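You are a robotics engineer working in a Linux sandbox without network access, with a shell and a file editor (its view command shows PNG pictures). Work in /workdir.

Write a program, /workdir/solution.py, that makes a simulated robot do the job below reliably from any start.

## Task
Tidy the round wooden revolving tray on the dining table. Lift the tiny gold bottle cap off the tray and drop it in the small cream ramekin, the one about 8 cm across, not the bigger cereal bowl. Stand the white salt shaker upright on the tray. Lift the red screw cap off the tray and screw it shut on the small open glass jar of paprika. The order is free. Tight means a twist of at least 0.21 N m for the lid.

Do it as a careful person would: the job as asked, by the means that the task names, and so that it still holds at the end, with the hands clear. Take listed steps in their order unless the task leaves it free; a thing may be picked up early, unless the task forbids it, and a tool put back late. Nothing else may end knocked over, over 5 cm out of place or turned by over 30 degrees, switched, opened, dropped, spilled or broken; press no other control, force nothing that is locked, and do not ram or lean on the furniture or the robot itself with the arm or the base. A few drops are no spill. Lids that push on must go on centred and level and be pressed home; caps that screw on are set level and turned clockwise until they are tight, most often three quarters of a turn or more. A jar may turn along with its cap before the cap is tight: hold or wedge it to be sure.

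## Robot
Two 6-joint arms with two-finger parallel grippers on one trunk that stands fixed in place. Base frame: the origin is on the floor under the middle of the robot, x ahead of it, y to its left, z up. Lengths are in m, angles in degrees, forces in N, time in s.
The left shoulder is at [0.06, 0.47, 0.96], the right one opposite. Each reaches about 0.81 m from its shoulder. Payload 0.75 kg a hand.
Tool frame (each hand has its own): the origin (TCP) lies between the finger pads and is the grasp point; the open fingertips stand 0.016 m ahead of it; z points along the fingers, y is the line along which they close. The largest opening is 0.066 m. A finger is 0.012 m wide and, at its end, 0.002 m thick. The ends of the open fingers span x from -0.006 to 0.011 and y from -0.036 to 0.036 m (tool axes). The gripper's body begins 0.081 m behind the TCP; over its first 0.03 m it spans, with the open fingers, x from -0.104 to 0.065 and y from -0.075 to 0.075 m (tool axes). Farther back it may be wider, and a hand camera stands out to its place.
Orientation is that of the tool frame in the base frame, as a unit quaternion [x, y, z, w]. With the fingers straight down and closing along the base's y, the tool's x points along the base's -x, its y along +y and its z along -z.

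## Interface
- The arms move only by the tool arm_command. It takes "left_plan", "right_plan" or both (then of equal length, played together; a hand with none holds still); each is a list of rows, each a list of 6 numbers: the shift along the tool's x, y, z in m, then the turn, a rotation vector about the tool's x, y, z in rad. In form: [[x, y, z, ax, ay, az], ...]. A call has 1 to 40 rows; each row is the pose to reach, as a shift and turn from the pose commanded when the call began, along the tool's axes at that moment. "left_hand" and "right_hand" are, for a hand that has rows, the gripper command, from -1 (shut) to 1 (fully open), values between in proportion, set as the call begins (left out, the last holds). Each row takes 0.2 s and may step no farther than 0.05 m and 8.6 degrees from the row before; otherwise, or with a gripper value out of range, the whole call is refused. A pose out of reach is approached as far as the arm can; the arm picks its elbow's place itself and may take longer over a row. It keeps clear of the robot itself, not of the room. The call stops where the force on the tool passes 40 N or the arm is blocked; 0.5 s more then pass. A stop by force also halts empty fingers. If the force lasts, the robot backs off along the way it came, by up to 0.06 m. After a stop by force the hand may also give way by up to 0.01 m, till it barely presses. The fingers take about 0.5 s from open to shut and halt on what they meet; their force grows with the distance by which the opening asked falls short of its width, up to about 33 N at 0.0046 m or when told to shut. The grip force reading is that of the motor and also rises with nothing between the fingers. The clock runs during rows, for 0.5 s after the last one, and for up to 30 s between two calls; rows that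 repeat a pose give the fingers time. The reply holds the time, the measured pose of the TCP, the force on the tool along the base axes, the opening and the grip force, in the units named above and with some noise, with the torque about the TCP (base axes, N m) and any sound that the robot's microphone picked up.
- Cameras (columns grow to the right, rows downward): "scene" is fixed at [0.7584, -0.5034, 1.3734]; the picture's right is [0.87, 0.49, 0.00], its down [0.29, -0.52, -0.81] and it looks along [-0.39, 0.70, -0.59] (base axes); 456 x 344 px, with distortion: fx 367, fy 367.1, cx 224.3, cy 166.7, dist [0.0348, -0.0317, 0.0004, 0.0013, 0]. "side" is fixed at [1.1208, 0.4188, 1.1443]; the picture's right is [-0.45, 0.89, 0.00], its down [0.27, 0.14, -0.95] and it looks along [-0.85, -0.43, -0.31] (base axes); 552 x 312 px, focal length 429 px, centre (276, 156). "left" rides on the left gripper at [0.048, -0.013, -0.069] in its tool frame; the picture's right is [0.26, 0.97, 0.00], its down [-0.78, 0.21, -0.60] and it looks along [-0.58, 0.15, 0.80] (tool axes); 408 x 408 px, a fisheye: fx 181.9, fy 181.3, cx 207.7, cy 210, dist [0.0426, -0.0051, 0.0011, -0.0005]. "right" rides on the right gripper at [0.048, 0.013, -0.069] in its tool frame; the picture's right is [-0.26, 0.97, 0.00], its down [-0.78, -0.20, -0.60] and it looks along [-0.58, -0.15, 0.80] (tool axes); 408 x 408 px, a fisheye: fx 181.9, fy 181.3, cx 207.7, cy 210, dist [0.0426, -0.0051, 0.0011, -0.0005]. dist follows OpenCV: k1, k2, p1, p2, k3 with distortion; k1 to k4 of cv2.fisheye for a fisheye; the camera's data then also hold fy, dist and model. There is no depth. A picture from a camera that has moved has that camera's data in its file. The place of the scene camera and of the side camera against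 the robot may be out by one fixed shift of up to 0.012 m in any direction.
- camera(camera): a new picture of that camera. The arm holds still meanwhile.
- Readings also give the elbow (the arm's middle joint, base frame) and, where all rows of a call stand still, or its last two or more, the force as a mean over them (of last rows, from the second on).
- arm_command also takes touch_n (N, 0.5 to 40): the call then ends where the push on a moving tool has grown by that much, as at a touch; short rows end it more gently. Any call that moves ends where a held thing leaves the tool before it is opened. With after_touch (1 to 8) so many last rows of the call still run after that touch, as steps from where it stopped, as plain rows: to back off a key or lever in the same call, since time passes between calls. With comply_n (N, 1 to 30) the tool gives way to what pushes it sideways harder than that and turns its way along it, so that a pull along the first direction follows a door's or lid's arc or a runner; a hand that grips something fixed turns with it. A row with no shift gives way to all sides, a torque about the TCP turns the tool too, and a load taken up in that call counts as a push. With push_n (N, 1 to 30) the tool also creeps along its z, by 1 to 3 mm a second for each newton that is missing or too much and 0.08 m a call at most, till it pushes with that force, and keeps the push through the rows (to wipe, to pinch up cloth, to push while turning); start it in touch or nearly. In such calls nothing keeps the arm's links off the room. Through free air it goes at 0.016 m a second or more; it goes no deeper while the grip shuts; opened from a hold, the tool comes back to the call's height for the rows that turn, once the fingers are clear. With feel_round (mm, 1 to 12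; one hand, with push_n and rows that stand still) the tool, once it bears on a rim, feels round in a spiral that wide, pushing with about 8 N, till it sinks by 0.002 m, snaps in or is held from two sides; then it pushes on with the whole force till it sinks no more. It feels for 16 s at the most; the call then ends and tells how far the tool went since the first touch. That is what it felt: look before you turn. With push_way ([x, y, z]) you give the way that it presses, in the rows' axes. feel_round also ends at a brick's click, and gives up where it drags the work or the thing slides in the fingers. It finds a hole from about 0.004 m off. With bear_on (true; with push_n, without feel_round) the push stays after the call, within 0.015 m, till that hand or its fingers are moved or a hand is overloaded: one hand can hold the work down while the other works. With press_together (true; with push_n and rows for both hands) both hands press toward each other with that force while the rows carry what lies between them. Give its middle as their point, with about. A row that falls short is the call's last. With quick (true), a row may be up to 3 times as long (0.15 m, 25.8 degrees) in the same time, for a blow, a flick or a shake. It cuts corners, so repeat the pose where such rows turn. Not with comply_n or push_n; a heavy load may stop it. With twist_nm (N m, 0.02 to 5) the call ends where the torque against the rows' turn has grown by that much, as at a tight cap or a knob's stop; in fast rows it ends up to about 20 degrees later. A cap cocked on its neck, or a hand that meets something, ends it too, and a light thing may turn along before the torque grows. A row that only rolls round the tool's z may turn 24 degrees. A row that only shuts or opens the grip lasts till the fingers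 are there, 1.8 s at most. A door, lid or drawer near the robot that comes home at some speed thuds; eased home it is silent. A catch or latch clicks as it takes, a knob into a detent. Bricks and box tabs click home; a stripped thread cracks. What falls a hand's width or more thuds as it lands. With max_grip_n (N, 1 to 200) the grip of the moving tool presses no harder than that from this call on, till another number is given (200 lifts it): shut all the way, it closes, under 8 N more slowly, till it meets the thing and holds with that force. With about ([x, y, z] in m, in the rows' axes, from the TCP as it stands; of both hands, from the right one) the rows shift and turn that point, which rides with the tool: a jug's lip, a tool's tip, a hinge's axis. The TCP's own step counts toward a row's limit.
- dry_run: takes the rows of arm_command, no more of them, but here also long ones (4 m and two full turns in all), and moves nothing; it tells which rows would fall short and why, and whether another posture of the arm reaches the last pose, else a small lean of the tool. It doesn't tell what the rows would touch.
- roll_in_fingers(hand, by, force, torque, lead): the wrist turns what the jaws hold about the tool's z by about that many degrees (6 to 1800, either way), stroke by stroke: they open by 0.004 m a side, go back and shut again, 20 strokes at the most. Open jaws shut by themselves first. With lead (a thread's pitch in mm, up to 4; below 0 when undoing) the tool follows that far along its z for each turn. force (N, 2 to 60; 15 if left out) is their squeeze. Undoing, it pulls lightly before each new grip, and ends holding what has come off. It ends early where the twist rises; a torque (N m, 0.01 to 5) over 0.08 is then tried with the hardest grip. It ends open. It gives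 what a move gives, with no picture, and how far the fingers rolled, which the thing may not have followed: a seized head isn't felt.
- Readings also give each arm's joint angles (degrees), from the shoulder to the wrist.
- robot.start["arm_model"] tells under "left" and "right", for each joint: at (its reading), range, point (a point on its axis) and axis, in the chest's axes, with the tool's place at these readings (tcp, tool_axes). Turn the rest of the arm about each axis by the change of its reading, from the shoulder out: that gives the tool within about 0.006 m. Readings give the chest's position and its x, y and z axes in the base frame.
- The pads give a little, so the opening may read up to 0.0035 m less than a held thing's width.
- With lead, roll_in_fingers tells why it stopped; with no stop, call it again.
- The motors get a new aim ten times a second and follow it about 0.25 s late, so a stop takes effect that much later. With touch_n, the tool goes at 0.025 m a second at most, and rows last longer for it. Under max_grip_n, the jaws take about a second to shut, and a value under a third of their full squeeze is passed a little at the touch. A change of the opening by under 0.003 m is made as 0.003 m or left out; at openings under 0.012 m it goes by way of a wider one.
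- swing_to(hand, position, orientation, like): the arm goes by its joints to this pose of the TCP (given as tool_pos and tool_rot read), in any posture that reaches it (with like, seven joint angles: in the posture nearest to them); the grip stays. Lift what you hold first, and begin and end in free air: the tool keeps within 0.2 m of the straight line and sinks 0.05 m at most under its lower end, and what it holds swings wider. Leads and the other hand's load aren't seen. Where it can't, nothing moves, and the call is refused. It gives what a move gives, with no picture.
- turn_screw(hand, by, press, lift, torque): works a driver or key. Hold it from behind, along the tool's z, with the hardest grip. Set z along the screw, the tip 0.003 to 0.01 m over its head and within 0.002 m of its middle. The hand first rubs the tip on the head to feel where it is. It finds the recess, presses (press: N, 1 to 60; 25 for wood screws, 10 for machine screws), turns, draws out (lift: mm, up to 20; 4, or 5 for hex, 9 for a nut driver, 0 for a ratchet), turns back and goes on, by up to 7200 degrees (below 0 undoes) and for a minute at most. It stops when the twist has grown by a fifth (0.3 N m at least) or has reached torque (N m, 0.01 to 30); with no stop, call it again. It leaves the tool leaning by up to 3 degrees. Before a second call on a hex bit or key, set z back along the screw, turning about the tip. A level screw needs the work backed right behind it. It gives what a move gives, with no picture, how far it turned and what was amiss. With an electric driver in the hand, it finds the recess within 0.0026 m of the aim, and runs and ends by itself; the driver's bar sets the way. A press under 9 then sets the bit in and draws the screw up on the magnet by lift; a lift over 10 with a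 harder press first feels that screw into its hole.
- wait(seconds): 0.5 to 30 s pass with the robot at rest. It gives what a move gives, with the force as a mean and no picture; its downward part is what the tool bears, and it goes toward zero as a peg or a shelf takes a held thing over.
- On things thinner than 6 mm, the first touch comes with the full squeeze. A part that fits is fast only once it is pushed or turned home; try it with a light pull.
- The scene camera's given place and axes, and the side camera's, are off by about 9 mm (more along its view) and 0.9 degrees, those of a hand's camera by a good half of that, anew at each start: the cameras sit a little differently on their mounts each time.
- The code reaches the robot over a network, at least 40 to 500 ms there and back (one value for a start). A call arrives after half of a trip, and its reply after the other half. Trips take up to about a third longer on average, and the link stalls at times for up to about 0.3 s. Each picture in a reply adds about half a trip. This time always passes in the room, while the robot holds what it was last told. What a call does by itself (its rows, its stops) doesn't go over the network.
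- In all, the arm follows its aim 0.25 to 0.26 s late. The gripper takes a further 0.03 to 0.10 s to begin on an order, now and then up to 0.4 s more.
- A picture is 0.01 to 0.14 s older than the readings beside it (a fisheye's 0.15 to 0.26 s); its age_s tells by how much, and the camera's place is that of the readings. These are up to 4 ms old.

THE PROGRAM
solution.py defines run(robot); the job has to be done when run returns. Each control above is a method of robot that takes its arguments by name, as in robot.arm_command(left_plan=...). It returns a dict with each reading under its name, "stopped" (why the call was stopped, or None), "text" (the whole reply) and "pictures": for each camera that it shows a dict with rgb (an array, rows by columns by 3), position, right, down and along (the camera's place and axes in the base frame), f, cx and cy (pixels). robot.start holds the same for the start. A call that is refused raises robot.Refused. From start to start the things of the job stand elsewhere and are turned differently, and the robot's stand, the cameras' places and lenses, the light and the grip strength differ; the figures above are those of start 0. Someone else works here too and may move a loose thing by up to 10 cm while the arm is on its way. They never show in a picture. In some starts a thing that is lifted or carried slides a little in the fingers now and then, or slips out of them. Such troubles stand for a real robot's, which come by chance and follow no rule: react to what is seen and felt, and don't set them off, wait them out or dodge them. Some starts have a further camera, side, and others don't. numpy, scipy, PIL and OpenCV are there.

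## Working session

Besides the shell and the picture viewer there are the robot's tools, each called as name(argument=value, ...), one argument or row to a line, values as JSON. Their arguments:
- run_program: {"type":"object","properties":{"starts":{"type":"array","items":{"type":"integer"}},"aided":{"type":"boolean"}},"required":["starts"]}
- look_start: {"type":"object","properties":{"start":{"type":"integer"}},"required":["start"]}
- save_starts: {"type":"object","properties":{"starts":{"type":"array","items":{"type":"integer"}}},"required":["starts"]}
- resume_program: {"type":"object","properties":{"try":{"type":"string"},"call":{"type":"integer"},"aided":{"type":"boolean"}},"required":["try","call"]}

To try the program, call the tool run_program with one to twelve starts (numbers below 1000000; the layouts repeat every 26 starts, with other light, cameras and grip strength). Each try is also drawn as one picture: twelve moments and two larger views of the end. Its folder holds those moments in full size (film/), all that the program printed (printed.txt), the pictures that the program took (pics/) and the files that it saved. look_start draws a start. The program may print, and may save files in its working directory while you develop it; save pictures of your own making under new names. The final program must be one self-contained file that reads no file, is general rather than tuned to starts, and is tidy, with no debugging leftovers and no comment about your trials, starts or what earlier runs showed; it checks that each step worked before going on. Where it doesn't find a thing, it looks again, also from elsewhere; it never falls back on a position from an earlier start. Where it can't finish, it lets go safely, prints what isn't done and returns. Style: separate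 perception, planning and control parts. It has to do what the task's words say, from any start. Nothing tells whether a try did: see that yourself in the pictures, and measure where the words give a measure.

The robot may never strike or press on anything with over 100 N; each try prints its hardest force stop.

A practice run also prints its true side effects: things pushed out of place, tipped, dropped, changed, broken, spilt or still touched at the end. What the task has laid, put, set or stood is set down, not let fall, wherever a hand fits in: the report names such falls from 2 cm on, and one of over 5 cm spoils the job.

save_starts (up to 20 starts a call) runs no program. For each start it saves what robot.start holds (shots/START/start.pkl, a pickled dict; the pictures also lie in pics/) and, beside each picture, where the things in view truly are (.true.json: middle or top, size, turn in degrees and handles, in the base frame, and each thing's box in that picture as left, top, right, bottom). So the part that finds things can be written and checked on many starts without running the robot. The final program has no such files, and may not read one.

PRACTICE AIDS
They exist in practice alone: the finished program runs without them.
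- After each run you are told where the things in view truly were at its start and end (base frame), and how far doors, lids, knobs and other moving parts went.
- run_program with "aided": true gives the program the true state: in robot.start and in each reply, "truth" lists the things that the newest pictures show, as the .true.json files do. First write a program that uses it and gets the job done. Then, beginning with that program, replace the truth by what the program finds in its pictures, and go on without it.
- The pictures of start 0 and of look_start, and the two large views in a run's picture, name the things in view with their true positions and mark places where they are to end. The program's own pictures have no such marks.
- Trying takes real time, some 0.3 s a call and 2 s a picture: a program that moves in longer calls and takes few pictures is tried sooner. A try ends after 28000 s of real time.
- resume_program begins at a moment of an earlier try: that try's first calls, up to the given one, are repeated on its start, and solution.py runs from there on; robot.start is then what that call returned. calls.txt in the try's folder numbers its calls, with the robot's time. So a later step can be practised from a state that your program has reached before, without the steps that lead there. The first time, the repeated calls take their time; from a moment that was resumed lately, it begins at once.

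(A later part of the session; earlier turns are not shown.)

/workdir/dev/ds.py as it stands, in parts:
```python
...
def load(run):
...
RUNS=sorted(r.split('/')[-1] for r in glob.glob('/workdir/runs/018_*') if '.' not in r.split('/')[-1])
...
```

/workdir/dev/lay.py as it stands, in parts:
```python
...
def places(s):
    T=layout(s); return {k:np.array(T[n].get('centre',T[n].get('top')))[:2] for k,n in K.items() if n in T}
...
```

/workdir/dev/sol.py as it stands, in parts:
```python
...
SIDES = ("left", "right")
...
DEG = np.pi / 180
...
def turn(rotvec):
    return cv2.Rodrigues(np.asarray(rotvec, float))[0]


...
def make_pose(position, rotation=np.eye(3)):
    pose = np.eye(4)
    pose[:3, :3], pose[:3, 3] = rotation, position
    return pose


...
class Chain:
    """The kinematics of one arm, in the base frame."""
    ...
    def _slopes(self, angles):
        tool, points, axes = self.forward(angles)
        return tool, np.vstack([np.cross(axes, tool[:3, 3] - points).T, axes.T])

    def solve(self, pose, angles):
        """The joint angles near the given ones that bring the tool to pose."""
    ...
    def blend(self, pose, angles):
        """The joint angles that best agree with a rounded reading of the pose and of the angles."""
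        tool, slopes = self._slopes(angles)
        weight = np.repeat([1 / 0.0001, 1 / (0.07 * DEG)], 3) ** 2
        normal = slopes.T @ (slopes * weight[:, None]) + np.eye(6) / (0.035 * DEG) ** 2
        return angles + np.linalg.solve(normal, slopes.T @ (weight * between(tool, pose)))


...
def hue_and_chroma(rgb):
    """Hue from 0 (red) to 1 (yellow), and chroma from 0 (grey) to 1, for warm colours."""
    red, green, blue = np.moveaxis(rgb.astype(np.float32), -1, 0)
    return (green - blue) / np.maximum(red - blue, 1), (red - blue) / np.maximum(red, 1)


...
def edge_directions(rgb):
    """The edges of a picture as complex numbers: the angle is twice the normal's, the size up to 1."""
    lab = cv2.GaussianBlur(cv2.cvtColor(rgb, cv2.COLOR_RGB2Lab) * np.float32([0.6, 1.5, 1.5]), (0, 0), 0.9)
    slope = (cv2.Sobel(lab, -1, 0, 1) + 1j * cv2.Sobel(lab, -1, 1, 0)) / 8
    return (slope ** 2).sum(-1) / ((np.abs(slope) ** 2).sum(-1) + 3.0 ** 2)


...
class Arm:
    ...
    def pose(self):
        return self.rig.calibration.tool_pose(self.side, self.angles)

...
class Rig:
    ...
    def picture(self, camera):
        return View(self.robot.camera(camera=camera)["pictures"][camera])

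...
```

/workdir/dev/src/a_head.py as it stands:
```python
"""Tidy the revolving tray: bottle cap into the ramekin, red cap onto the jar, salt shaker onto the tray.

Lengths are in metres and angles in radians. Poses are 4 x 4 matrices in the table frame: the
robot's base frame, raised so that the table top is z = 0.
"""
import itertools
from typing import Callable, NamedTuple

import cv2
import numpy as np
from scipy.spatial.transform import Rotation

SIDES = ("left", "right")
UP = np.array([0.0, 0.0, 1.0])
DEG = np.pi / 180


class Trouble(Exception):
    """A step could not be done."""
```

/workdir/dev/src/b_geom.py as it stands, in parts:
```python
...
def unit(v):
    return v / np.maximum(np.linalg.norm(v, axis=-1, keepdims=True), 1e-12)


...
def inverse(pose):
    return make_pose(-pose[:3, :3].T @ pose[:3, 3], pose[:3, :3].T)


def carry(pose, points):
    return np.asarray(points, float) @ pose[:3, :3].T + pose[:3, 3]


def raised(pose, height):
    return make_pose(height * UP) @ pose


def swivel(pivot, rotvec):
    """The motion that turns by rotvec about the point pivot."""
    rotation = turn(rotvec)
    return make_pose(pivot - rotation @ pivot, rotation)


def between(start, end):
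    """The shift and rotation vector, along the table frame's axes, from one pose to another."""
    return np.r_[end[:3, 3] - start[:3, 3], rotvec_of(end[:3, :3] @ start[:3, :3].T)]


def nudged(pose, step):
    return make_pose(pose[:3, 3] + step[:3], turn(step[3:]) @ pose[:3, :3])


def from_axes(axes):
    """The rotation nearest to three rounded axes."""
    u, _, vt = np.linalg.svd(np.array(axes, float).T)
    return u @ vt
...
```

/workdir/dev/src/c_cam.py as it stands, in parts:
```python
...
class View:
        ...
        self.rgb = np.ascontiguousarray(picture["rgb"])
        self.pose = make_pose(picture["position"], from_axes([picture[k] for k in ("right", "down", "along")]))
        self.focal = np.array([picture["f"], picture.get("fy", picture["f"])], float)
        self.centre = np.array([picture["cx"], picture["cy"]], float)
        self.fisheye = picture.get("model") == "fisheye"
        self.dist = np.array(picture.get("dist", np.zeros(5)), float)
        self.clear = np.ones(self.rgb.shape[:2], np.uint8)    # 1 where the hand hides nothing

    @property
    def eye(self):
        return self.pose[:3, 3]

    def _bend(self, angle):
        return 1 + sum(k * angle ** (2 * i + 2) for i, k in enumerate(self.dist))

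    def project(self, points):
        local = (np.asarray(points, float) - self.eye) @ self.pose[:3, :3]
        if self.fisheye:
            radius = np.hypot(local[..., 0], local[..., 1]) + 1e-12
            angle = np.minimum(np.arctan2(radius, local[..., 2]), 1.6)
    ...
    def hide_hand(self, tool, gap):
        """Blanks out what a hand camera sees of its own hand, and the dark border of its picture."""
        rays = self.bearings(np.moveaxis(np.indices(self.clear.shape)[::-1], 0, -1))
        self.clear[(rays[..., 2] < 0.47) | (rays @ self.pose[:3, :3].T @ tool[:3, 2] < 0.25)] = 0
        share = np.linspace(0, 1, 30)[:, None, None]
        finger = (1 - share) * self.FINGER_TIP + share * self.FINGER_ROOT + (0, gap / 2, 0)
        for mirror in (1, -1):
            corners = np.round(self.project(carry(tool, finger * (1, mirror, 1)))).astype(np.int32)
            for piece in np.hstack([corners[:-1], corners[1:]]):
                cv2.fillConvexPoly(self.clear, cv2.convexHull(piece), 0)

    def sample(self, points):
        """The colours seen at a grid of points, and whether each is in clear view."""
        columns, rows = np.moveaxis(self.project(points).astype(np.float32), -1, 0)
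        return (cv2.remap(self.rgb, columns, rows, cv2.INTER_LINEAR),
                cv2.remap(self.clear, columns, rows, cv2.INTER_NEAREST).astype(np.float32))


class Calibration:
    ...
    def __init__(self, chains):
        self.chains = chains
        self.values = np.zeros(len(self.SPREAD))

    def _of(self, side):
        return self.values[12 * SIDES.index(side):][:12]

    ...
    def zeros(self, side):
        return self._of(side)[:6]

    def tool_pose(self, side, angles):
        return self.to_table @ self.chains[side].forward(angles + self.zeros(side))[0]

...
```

View /tmp/m.png

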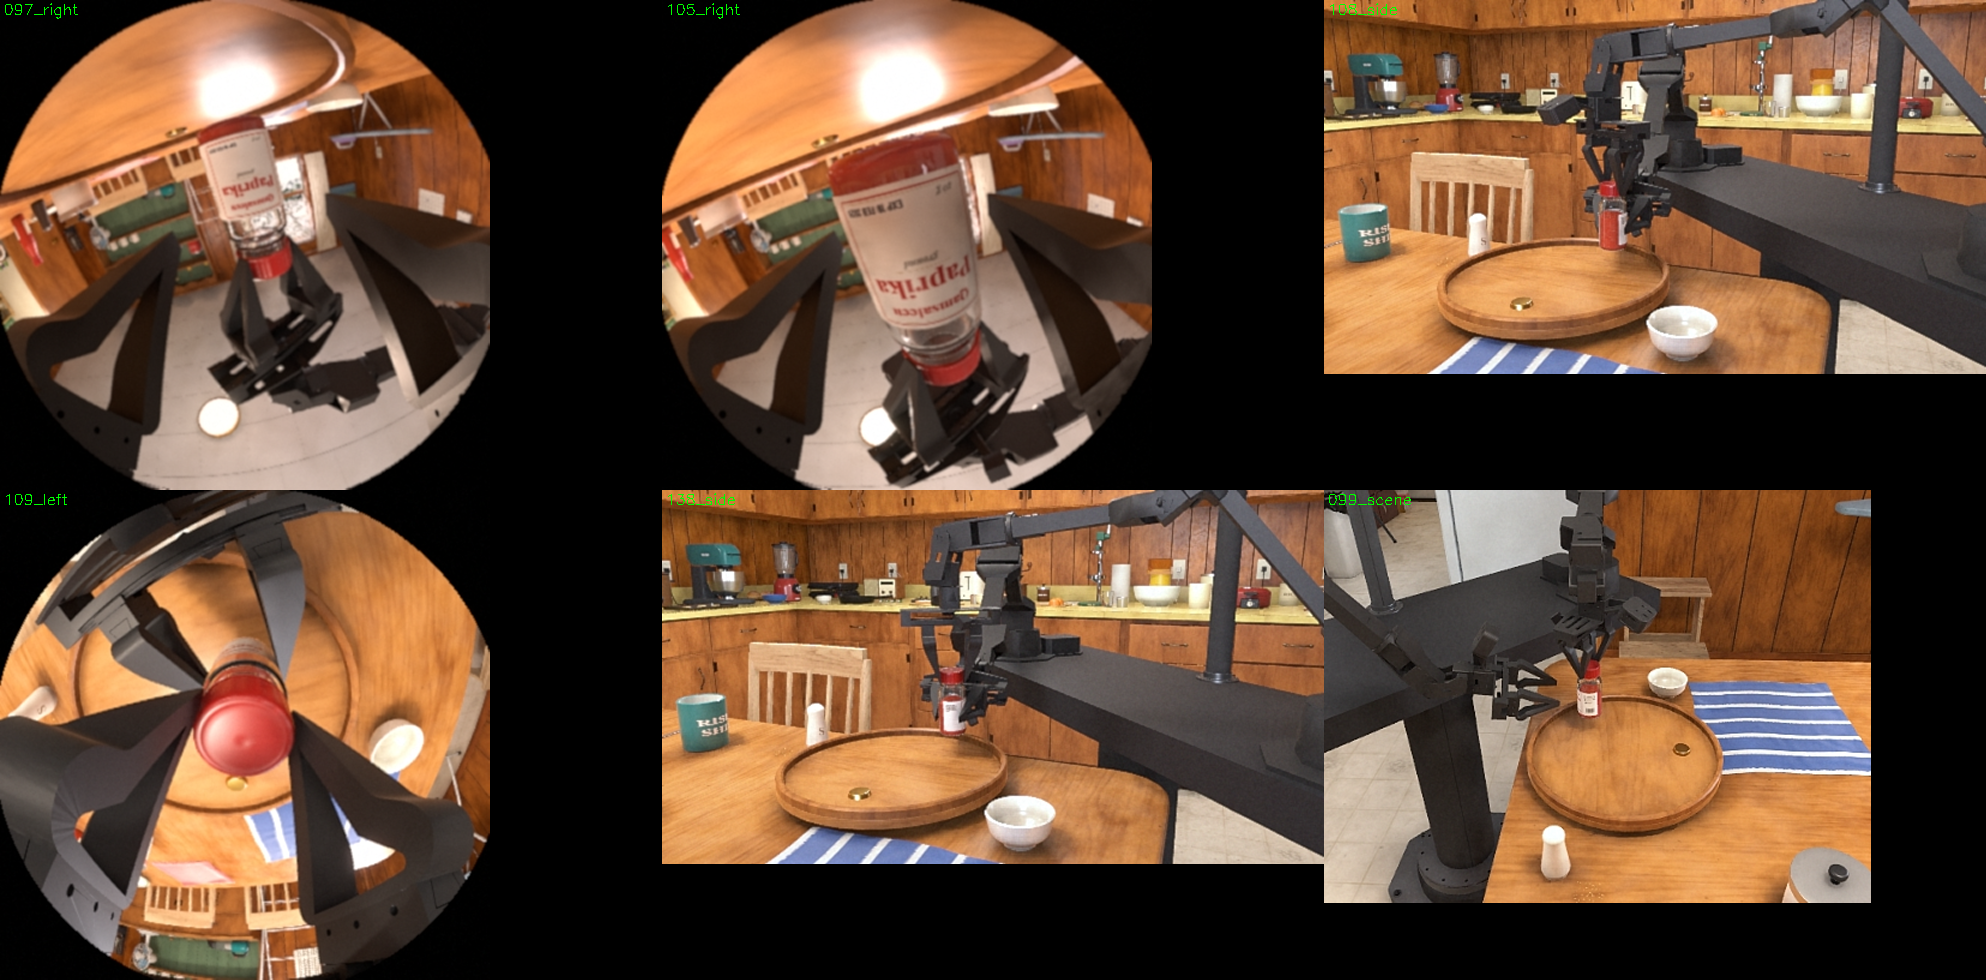

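```bash
cd /workdir; cat > /tmp/k1.py <<'E'
import sys; sys.path.insert(0,'/workdir/dev')
from ds import *
for run in RUNS[:6]:
    D=pickle.load(open(f'/workdir/runs/{run}/log.pkl','rb')); st=dict(D['log'][0][2]); chest=np.array(st['chest position'])
    for s in SIDES:
        ch=Chain(st['arm_model'][s],chest); rd=lambda r: make_pose(r[s+'_tool_pos'],Rotation.from_quat(r[s+'_tool_rot']).as_matrix())
        aim=rd(st); E=[];T=[];G=[]
        for n,kw,r in D['log'][1:]:
            if n=='swing_to' and kw['hand']==s: aim=make_pose(kw['position'],Rotation.from_quat(kw['orientation']).as_matrix())
            if n=='arm_command' and s+'_plan' in kw:
                row=np.array(kw[s+'_plan'][-1]); aim=aim@make_pose(row[:3],turn(row[3:]))
                q=ch.blend(rd(r),np.array(r[s+'_joint angles'])[ch.index]*DEG); qc=ch.solve(aim,q); tool,J=ch._slopes(q)
                E.append(qc-q); T.append(-J.T@np.r_[r[s+'_force'],r[s+'_torque']]); G.append([1,np.linalg.norm((tool[:3,3]-ch.shoulder)[:2])])
        E,T,G=map(np.array,(E,T,G)); K=[];R=[]
        for j in range(6):
            A=np.c_[E[:,j],G]; c=np.linalg.lstsq(A,T[:,j],rcond=None)[0]; K.append(c[0]); R.append((A@c-T[:,j]).std())
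        print(run,s,len(E),'K',np.array(K).round(0),'res',np.array(R),'tau sd',T.std(0),'E4 mean',E[-8:,3].mean()/DEG)
E
python3 /tmp/k1.py
```

```text
018_start52 left 24 K [ 18.  23. 284.   8. -82.   2.] res [0.39 2.86 3.7  0.11 3.59 0.03] tau sd [0.4  2.91 5.51 0.13 3.9  0.03] E4 mean 0.3247077740118012
018_start52 right 12 K [ 13. -51. 476.   6.  27.   3.] res [0.52 0.9  3.8  0.11 3.98 0.03] tau sd [0.54 1.36 5.24 0.12 4.17 0.04] E4 mean -0.8625783145430493
018_start53 left 16 K [ 18.   2. 380.   1. 161.   3.] res [0.45 1.91 3.98 0.14 3.52 0.03] tau sd [0.47 1.97 5.33 0.14 3.89 0.04] E4 mean -0.3133570758147585
018_start53 right 20 K [-25.  47. 385.  11. 179.   3.] res [0.51 2.32 3.48 0.12 2.85 0.04] tau sd [0.52 2.48 4.68 0.14 3.04 0.05] E4 mean 0.10176259507411467
018_start54 left 24 K [ 53.  42. 336.  18. -15.   2.] res [0.39 2.3  2.85 0.16 2.84 0.05] tau sd [0.42 2.41 4.43 0.18 2.87 0.05] E4 mean 0.25890331731722593
018_start54 right 12 K [ 11.  -7. 354.  -2. 311.   4.] res [0.55 2.22 4.26 0.09 3.38 0.03] tau sd [0.55 2.23 5.13 0.09 3.8  0.04] E4 mean -0.7463262464027974
018_start57 left 20 K [ 25.  10. 231.  12. -29.   2.] res [0.51 1.95 3.4  0.12 3.06 0.04] tau sd [0.53 1.98 4.62 0.13 3.32 0.04] E4 mean -0.10003817540528752
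018_start57 right 16 K [  8.  27. 146.  16. -38.   6.] res [0.36 2.32 3.93 0.12 3.37 0.04] tau sd [0.36 2.45 4.66 0.12 3.55 0.05] E4 mean 1.0601879292481977
018_start62 left 24 K [ 45.  36. 388.   8. -14.   3.] res [0.41 1.65 2.56 0.17 2.73 0.04] tau sd [0.44 1.77 3.84 0.18 2.75 0.04] E4 mean 0.361026054478394
018_start62 right 12 K [ 30. -26. 346. -41.  69.   6.] res [0.4  2.67 3.79 0.15 3.85 0.02] tau sd [0.47 2.72 5.65 0.2  4.06 0.03] E4 mean 0.08031564728303994
018_start65 left 16 K [ 30. -91. 549.  12. -10.   4.] res [0.36 0.87 2.98 0.13 4.45 0.04] tau sd [0.39 1.98 6.   0.14 4.65 0.05] E4 mean -0.5170556445235509
018_start65 right 20 K [ 64.  42. 328.  -8. -24.   3.] res [0.51 2.31 2.7  0.08 2.76 0.04] tau sd [0.54 2.41 4.34 0.09 2.91 0.05] E4 mean -0.2675834473262365
```

```bash
cd /workdir; python3 - <<'E'
s=open('dev/src/c_cam.py').read()
s=s.replace('''        """Blanks out what a hand camera sees of its own hand, and the dark border of its picture."""
''','''        """Blanks out a hand camera's dark border, its own hand and a small thing between the fingers."""
''')
s=s.replace('''        for mirror in (1, -1):
            corners = np.round(self.project(carry(tool, finger * (1, mirror, 1)))).astype(np.int32)
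            for piece in np.hstack([corners[:-1], corners[1:]]):
                cv2.fillConvexPoly(self.clear, cv2.convexHull(piece), 0)
''','''        pieces = [piece * (1, mirror, 1) for piece in np.hstack([finger[:-1], finger[1:]]) for mirror in (1, -1)]
        if gap < 0.045:
            pieces.append(np.vstack([circle(height * UP, gap / 2 + 0.003) for height in (gap - 0.042, 0.018)]))
        for piece in pieces:
            corners = np.round(self.project(carry(tool, piece))).astype(np.int32)
            cv2.fillConvexPoly(self.clear, cv2.convexHull(corners), 0)
''')
s=s.replace('''        self.values = np.zeros(len(self.SPREAD))

''','''        self.values = np.zeros(len(self.SPREAD))
        self.height_errors = dict.fromkeys(SIDES, 0.0)    # what each hand has found by touch

''')
s=s.replace('''    @property
    def to_table(self):
        return make_pose(-(self.USUAL_TABLE_HEIGHT + self.values[-1]) * UP)
''','''    def to_table(self, side):
        return make_pose(-(self.USUAL_TABLE_HEIGHT + self.values[-1] + self.height_errors[side]) * UP)
''')
s=s.replace("self.to_table @ self.chains","self.to_table(side) @ self.chains")
open('dev/src/c_cam.py','w').write(s)
s=open('dev/src/b_geom.py').read()
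s=s.replace('''def raised(pose, height):
    return make_pose(height * UP) @ pose
''','''def raised(pose, height):
    return make_pose(height * UP) @ pose


def apart(first, second):
    """The distance between points as seen from above."""
    return np.linalg.norm(np.asarray(first)[..., :2] - np.asarray(second)[..., :2], axis=-1)


def heading(origin, point):
    """The direction from origin to point as seen from above."""
    return np.arctan2(point[1] - origin[1], point[0] - origin[0])


def spokes(angles):
    return np.stack([np.cos(angles), np.sin(angles), np.zeros_like(angles)], -1)


def circle(middle, radius):
    """Points on a level circle."""
    return middle + radius * spokes(np.linspace(0, 2 * np.pi, 12 + int(radius * 800), endpoint=False))
''')
s=s.replace("_slopes(","slopes(").replace('''    def slopes(self, angles):
''','''    def slopes(self, angles):
        """The tool's pose, and how it shifts and turns with each joint."""
''')
open('dev/src/b_geom.py','w').write(s)
s=open('dev/src/a_head.py').read()
s=s.replace("import itertools\n","import itertools\nimport re\n")
open('dev/src/a_head.py','w').write(s)
E
cat > dev/src/d_find.py <<'E'
# ======================================================================================
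# Perception: finding the things
# ======================================================================================

def ramp(value, nothing, full):
    return np.clip((value - nothing) / (full - nothing), 0, 1)


def hue_and_chroma(rgb):
    """Hue from 0 (red) to 1 (yellow), and chroma from 0 (grey) to 1, for warm colours."""
    red, green, blue = np.moveaxis(rgb.astype(np.float32), -1, 0)
    return (green - blue) / np.maximum(red - blue, 1), (red - blue) / np.maximum(red, 1)


def red(rgb):
    hue, chroma = hue_and_chroma(rgb)
    return ramp(hue, 0.36, 0.26) * ramp(chroma, 0.08, 0.18)


def glossy_red(rgb):
    return np.maximum(red(rgb), 0.75 * ramp(rgb.min(-1), 190.0, 220.0))


def pale(rgb):
    return ramp(np.abs(hue_and_chroma(rgb)[1]), 0.42, 0.28) * ramp(rgb.max(-1), 80.0, 130.0)


def glossy_gold(rgb):
    hue, chroma = hue_and_chroma(rgb)
    return np.maximum(ramp(hue, 0.25, 0.55), ramp(chroma, 0.2, 0.1)) * ramp(rgb.max(-1), 50.0, 80.0)


def wooden(rgb):
    hue, chroma = hue_and_chroma(rgb)
    return ramp(np.abs(hue - 0.5), 0.25, 0.15) * ramp(chroma, 0.25, 0.4)


class Shape(NamedTuple):
    """A round thing, and how it is known from above: by a circular edge and by a coloured patch."""

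    name: str
    radius: float
    height: float
    edge: tuple         # height and radius
    patch: tuple        # height and radius
    tint: Callable
    convincing: float   # the least score that counts as seeing it in a single picture


TRAY = Shape("tray", 0.165, 0.040, (0.027, 0.155), (0.027, 0.14), wooden, 0.25)
CAP = Shape("bottle cap", 0.0145, 0.006, (0.005, 0.0138), (0.006, 0.010), glossy_gold, 0.45)
LID = Shape("red cap", 0.0195, 0.018, (0.017, 0.019), (0.018, 0.015), glossy_red, 0.45)
RAMEKIN = Shape("ramekin", 0.042, 0.041, (0.040, 0.041), (0.038, 0.034), pale, 0.42)
SHAKER = Shape("salt shaker", 0.021, 0.082, (0.069, 0.0155), (0.072, 0.011), pale, 0.5)
JAR = Shape("jar", 0.0215, 0.1005, (0.099, 0.0165), (0.050, 0.012), red, 0.24)
CAPPED_JAR = Shape("capped jar", 0.0215, 0.106, (0.105, 0.019), (0.106, 0.016), glossy_red, 0.45)
TRAY_FLOOR = 0.027


def edge_directions(rgb):
    """The edges of a picture as complex numbers: the angle is twice the normal's, the size up to 1."""
    lab = cv2.GaussianBlur(cv2.cvtColor(rgb, cv2.COLOR_RGB2Lab) * np.float32([0.6, 1.5, 1.5]), (0, 0), 0.9)
    slope = (cv2.Sobel(lab, -1, 0, 1) + 1j * cv2.Sobel(lab, -1, 1, 0)) / 8
    return (slope ** 2).sum(-1) / ((np.abs(slope) ** 2).sum(-1) + 3.0 ** 2)


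def level_grid(middle, half, step):
    """Points in the level plane through middle, up to half away along x and along y."""
    xs, ys = (c + step * np.arange(-round(h / step), round(h / step) + 1) for c, h in zip(middle, half))
    return np.stack(np.meshgrid(xs, ys, middle[2], indexing="ij"), -1)[:, :, 0]


def score_places(shape, views, middle, half, step):
    """A grid of places for the thing's foot, and how well its edge and patch show at each, up to 1."""
    count = int(shape.edge[1] / step) + 4
    offsets = step * (np.arange(-count, count + 1)[:, None] + 1j * np.arange(-count, count + 1))
    ring = np.exp(-0.5 * ((np.abs(offsets) - shape.edge[1]) / (0.5 * step + 0.0002)) ** 2)
    ring, radial = ring / ring.sum(), np.exp(2j * np.angle(offsets))
    disc = (np.abs(offsets) <= shape.patch[1]) / (np.abs(offsets) <= shape.patch[1]).sum()
    grid = level_grid(middle, np.add(half, count * step), step)
    fit, tint, weights = np.zeros((3,) + grid.shape[:2])
    for view in views:
        rgb, clear = view.sample(grid + shape.edge[0] * UP)
        clear = cv2.erode(clear, np.ones((3, 3)))
        edges, edge_seen = edge_directions(rgb) * clear, cv2.filter2D(clear, -1, ring)
        rgb, clear = view.sample(grid + shape.patch[0] * UP)
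        patch_seen = cv2.filter2D(clear, -1, disc)
        sight = view.eye - grid - shape.edge[0] * UP
        weight = (ramp(edge_seen, 0.4, 0.9) * ramp(patch_seen, 0.2, 0.7)
                  * ramp(unit(sight)[..., 2], 0.45, 0.8) / (sight ** 2).sum(-1))
        fit += weight / np.maximum(edge_seen, 0.4) * (cv2.filter2D(edges.real, -1, ring * radial.real)
                                                      + cv2.filter2D(edges.imag, -1, ring * radial.imag))
        tint += weight / np.maximum(patch_seen, 0.2) * cv2.filter2D(shape.tint(rgb) * clear, -1, disc)
        weights += weight
    inner = (slice(count, -count),) * 2
    return grid[inner], (np.maximum(fit, 0) * tint ** 2 / (weights + 1.0) ** 3)[inner]


def red_edge(view, points, outward, reach):
    """How far along outward from each point a red thing ends, and how sharply."""
    along = np.arange(-reach, reach, 0.0001)
    rgb = view.sample(points[:, None] + along[:, None] * outward[:, None])[0]
    fall = -np.gradient(cv2.GaussianBlur(rgb @ np.array([1.0, -2.0, 1.0]), (0, 0), 3, sigmaY=0.1), axis=1)
    return along[fall.argmax(1)], np.maximum(fall.max(1), 1e-6)


def robust_fit(slopes, values, weights, prior=0.0):
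    """Least squares that pays little heed to values which are off by over a few tenths of a millimetre."""
    solution = np.zeros(slopes.shape[1])
    for scale in (0.004, 0.002, 0.001, 0.0005, 0.0003):
        weighted = slopes.T * weights / (1 + ((values - slopes @ solution) / scale) ** 2)
        solution = np.linalg.solve(weighted @ slopes + np.diag(prior + np.full(len(solution), 1e-6)), weighted @ values)
    return solution, np.mean(np.abs(values - slopes @ solution) < 0.0005)


def jar_axis(view, place):
    """The jar's place, from the disc of paprika that shows through its mouth from straight above."""
    outward, middle, radius = spokes(np.arange(0, 360, 5) * DEG), place + 0.07 * UP, 0.0142
    for reach in (0.005, 0.002):
        offsets, sharpness = red_edge(view, middle + radius * outward, outward, reach)
        change, agreement = robust_fit(np.c_[outward[:, :2], np.ones(len(outward))], offsets, sharpness)
        middle, radius = middle + (*change[:2], 0), radius + change[2]
    return middle - 0.07 * UP if agreement > 0.6 else None


def held_lid(view, lid):
    """The pose of the held red cap's foot, from its near lower edge and its far upper edge."""
    fan = heading((0, 0), carry(inverse(lid), view.eye)) + np.arange(-54, 55, 3) * DEG
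    outward = np.vstack([spokes(fan), -spokes(fan)])
    points = np.vstack([LID.radius * spokes(fan), 0.017 * UP - 0.0188 * spokes(fan)])
    for reach in (0.009, 0.003, 0.0015):
        offsets, sharpness = red_edge(view, carry(lid, points), outward @ lid[:3, :3].T, reach)
        sight = points - carry(inverse(lid), view.eye)
        slopes = np.c_[outward[:, :2], -(outward * sight).sum(1) / sight[:, 2]]
        shift, agreement = robust_fit(slopes, offsets, sharpness / sharpness.mean(), prior=np.array([0, 0, 0.3]))
        lid = lid @ make_pose(shift)
    return lid if agreement > 0.6 else None


def gold_share(view, ramekin):
    """How much of what shows through the ramekin's mouth is gold rather than cream."""
    grid = level_grid(ramekin + RAMEKIN.height * UP, (0.04, 0.04), 0.0007)
    rgb, clear = view.sample(grid)
    inside = (apart(grid, ramekin) < 0.033) & (clear > 0)
    chroma = hue_and_chroma(rgb)[1][inside]
    return np.mean(chroma > np.median(chroma) + 0.2) if inside.any() else 0.0


E
cat > dev/src/e_plan.py <<'E'
# ======================================================================================
# Planning
# ======================================================================================

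EASY_REACH, FULL_REACH = 0.578, 0.59    # from shoulder to wrist, for fine work and on the way
FINGERTIPS = 0.016
FULL_GAP = 0.066


def hand_pose(arm, point, tilt=0.0, yaw=0.0, lean=0.0):
    """The tool at point, fingers down, then tilted away from the shoulder, leant aside and turned by yaw."""
    facing = turn((heading(arm.shoulder, point) + yaw) * UP)
    return make_pose(point, facing @ turn([lean, 0, 0]) @ turn([0, np.pi - tilt, 0]))


def stance(arm, pose):
    """The tool's heading and distance from the shoulder, its height, tilt, yaw and lean."""
    point = pose[:3, 3]
    towards = heading(arm.shoulder, point)
    yaw, lean, pitch = Rotation.from_matrix(turn(-towards * UP) @ pose[:3, :3] @ turn([0, np.pi, 0])).as_euler("ZXY")
    return np.array([towards, apart(point, arm.shoulder), point[2], -pitch, yaw, lean])


def wrist_from_shoulder(arm, pose):
    return pose[:3, 3] - arm.chain.hand_length * pose[:3, 2] - arm.shoulder


def easy(arm, pose):
    return np.linalg.norm(wrist_from_shoulder(arm, pose)) < EASY_REACH


def within_reach(arm, pose):
    """The pose, drawn toward the shoulder as far as the arm's length asks for."""
    out = wrist_from_shoulder(arm, pose)
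    excess = np.hypot(*out[:2]) - np.sqrt(max(FULL_REACH ** 2 - out[2] ** 2, 0))
    return make_pose(-max(excess, 0) * unit(out * (1, 1, 0))) @ pose


def backed(arm, pose, distance):
    return within_reach(arm, pose @ make_pose(-distance * UP))


def line(start, end, step):
    """Poses from start to end along a straight line, at most step apart."""
    whole = between(start, end)
    count = int(max(np.linalg.norm(whole[:3]) / step, np.linalg.norm(whole[3:]) / (7.5 * DEG))) + 1
    return [nudged(start, whole * (k + 1) / count) for k in range(count)]


def arc(arm, start, end, step=0.04):
    """Poses from start to end along an arc round the shoulder, which keeps the way within reach."""
    first, last = stance(arm, start), stance(arm, end)
    change = last - first
    length = np.linalg.norm(change[:3] * (max(first[1], last[1]), 1, 1))
    count = int(max(length / step, np.linalg.norm(change[3:] + (0, change[0], 0)) / (8 * DEG))) + 1
    return [within_reach(arm, hand_pose(arm, arm.shoulder * (1, 1, 0) + distance * spokes(towards) + z * UP, *angles))
            for towards, distance, z, *angles in np.linspace(first, last, count + 1)[1:]]


def yaws_at(tilt):
    """The turns of the hand about the vertical that the wrist allows at a tilt."""
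    most = max(150 * DEG - 2.2 * tilt, 0) // (10 * DEG) + 1e-6
    return np.arange(-int(most), int(most) + 1) * 10 * DEG


# Where the left hand takes its first pictures: x, y, z, tilt, yaw, lean. The right hand mirrors it.
SURVEY = ((0.30, 0.28, 0.27, 0, 0, 0), (0.34, 0.16, 0.22, 0, -50, 0), (0.42, 0.17, 0.26, -10, 35, 7),
          (0.53, 0.24, 0.24, 0, -15, 0), (0.58, 0.30, 0.27, 2, -80, 12), (0.52, 0.38, 0.30, 10, -35, -15),
          (0.42, 0.34, 0.33, -15, 20, 18), (0.31, 0.40, 0.30, 0, -70, 0), (0.31, 0.47, 0.33, 0, 0, 0))


def survey_pose(arm, stop):
    x, y, z, tilt, yaw, lean = stop
    mirror = 1 if arm.side == "left" else -1
    return hand_pose(arm, np.array([x, mirror * y, z]), tilt * DEG, mirror * yaw * DEG, mirror * lean * DEG)


def hand_boxes(gap):
    """The left half of the hand as boxes in the tool frame, the fingertip first: low and high corners."""
    inner = gap / 2
    return np.array([[(-0.007, inner, 0.004), (0.008, inner + 0.006, FINGERTIPS)],
                     [(-0.011, inner, -0.012), (0.012, inner + 0.014, 0.004)],
                     [(-0.019, inner, -0.040), (0.019, inner + 0.028, -0.012)],
                     [(-0.028, inner, -0.081), (0.028, inner + 0.040, -0.040)],
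                     [(0.030, 0.0, -0.111), (0.065, 0.030, -0.062)],
                     [(-0.104, 0.0, -0.140), (0.0, 0.030, -0.081)],
                     [(-0.040, 0.0, -0.111), (0.040, 0.075, -0.081)],
                     [(-0.040, 0.0, -0.240), (0.040, 0.040, -0.111)]])


class Choice(NamedTuple):
    cost: float
    arm: object
    pose: np.ndarray


def cheapest(choices):
    return min((choice for choice in choices if choice), key=lambda choice: choice.cost, default=None)


class Scene:
    """Where the things stand, and where that leaves room for a hand."""

    MIDDLE, HALF = np.array([0.52, -0.05, 0.0]), (0.36, 0.6)    # the part of the table that the arms can reach
    PLANK_FRONT, PLANK_TOP = 0.18, 0.08                         # what the arms stand on

    def __init__(self):
        self.places = {}

    def ground(self, points):
        return TRAY_FLOOR * (apart(points, self.places[TRAY]) < TRAY.radius)

    def best_place(self, shape, views, middle, half, step):
        """The likeliest free place for a thing, on the table or on the tray, and its score."""
        best, tray = (None, 0.0), self.places.get(TRAY)
        areas = [(middle * (1, 1, 0), half)]
        if shape is not TRAY:
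            areas.append((tray + TRAY_FLOOR * UP, (TRAY.radius,) * 2))
        for centre, extent in areas:
            grid, scores = score_places(shape, views, centre, extent, step)
            scores[(np.abs(grid - middle)[..., :2] > half).any(-1)] = 0
            if shape is not TRAY:
                inside = apart(grid, tray) < TRAY.edge[1] - shape.edge[1] + 0.005
                scores[~inside if centre[2] else apart(grid, tray) < TRAY.radius] = 0
                for other in set(self.places) - {shape, TRAY}:
                    scores[apart(grid, self.places[other]) < other.radius] = 0
            if scores.max() > best[1]:
                best = grid.reshape(-1, 3)[scores.argmax()], scores.max()
        return best

    def _obstacles(self, arm, without):
        points = [circle(self.places[TRAY] + TRAY.height * UP, radius) for radius in (TRAY.edge[1], TRAY.radius)]
        for shape in set(self.places) - {TRAY, without}:
            points += [circle(self.places[shape] + share * shape.height * UP, shape.radius) for share in (0.6, 1.0)]
        points.append([(self.PLANK_FRONT, y, self.PLANK_TOP) for y in np.arange(-0.6, 0.6, 0.015)])
        points += [circle(arm.shoulder + z * UP, 0.06) for z in (-0.08, -0.04, 0.0, 0.04)]
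        return np.vstack(points)

    def room(self, arm, poses, gap=FULL_GAP, without=None, load=None):
        """For each pose, how far the hand and its load stay from all else; the fingertips may meet the ground."""
        poses, boxes, points = np.array(poses), hand_boxes(gap), self._obstacles(arm, without)
        offsets = points - poses[:, None, :3, 3]
        local = offsets @ poses[:, :3, :3]
        local[..., 1] = np.abs(local[..., 1])
        room = np.min([np.linalg.norm(local - np.clip(local, *box), axis=-1).min(1) for box in boxes], axis=0)
        corners = np.array([(x, mirror * y, z) for box in boxes[2:] for x, y, z in itertools.product(*box.T)
                            for mirror in (1, -1)]) @ poses[:, :3, :3].transpose(0, 2, 1) + poses[:, None, :3, 3]
        room = np.minimum(room, (corners[..., 2] - self.ground(corners)).min(1))
        if load:
            beside = np.linalg.norm(offsets[..., :2], axis=-1) - load.shape.radius
            room = np.minimum(room, np.maximum(beside, -offsets[..., 2] - load.hang).min(1))
            room = np.minimum(room, poses[:, 2, 3] - load.hang - self.ground(poses[:, :3, 3]))
        return room

    def route(self, arm, goal):
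        """The lowest clear way to goal, as a rise and an arc that ends at goal or above it."""
        start = arm.pose
        lowest = max(min(start[2, 3], goal[2, 3]), TRAY.height + FINGERTIPS)
        for height in np.arange(lowest, max(lowest, 0.25) + 0.01, 0.01):
            top, over = (within_reach(arm, raised(pose, max(height - pose[2, 3], 0))) for pose in (start, goal))
            if self.room(arm, [top] + arc(arm, top, over, 0.01), arm.gap, load=arm.load).min() > 0.014:
                break
        return top, over

    def choose(self, arm, point, tilt, without=None, gap=FULL_GAP):
        """The best pose at point with this tilt that leaves room to come and go, if there is one."""
        yaws = [yaw for yaw in yaws_at(tilt) if easy(arm, hand_pose(arm, point(tilt, yaw), tilt, yaw))]
        poses = [hand_pose(arm, point(tilt, yaw), tilt, yaw) for yaw in yaws]
        if not poses:
            return None
        room = np.min([self.room(arm, [backed(arm, pose, distance) for pose in poses], gap, without)
                       for distance in (0.0, 0.03, 0.07)], axis=0)
        costs = tilt / DEG + 0.05 * np.abs(yaws) / DEG + 3000 * np.maximum(0.012 - room, 0)
        return cheapest(Choice(cost, arm, pose) for cost, pose, free in zip(costs, poses, room) if free > 0.001)


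E
```

```text
(no output)
```

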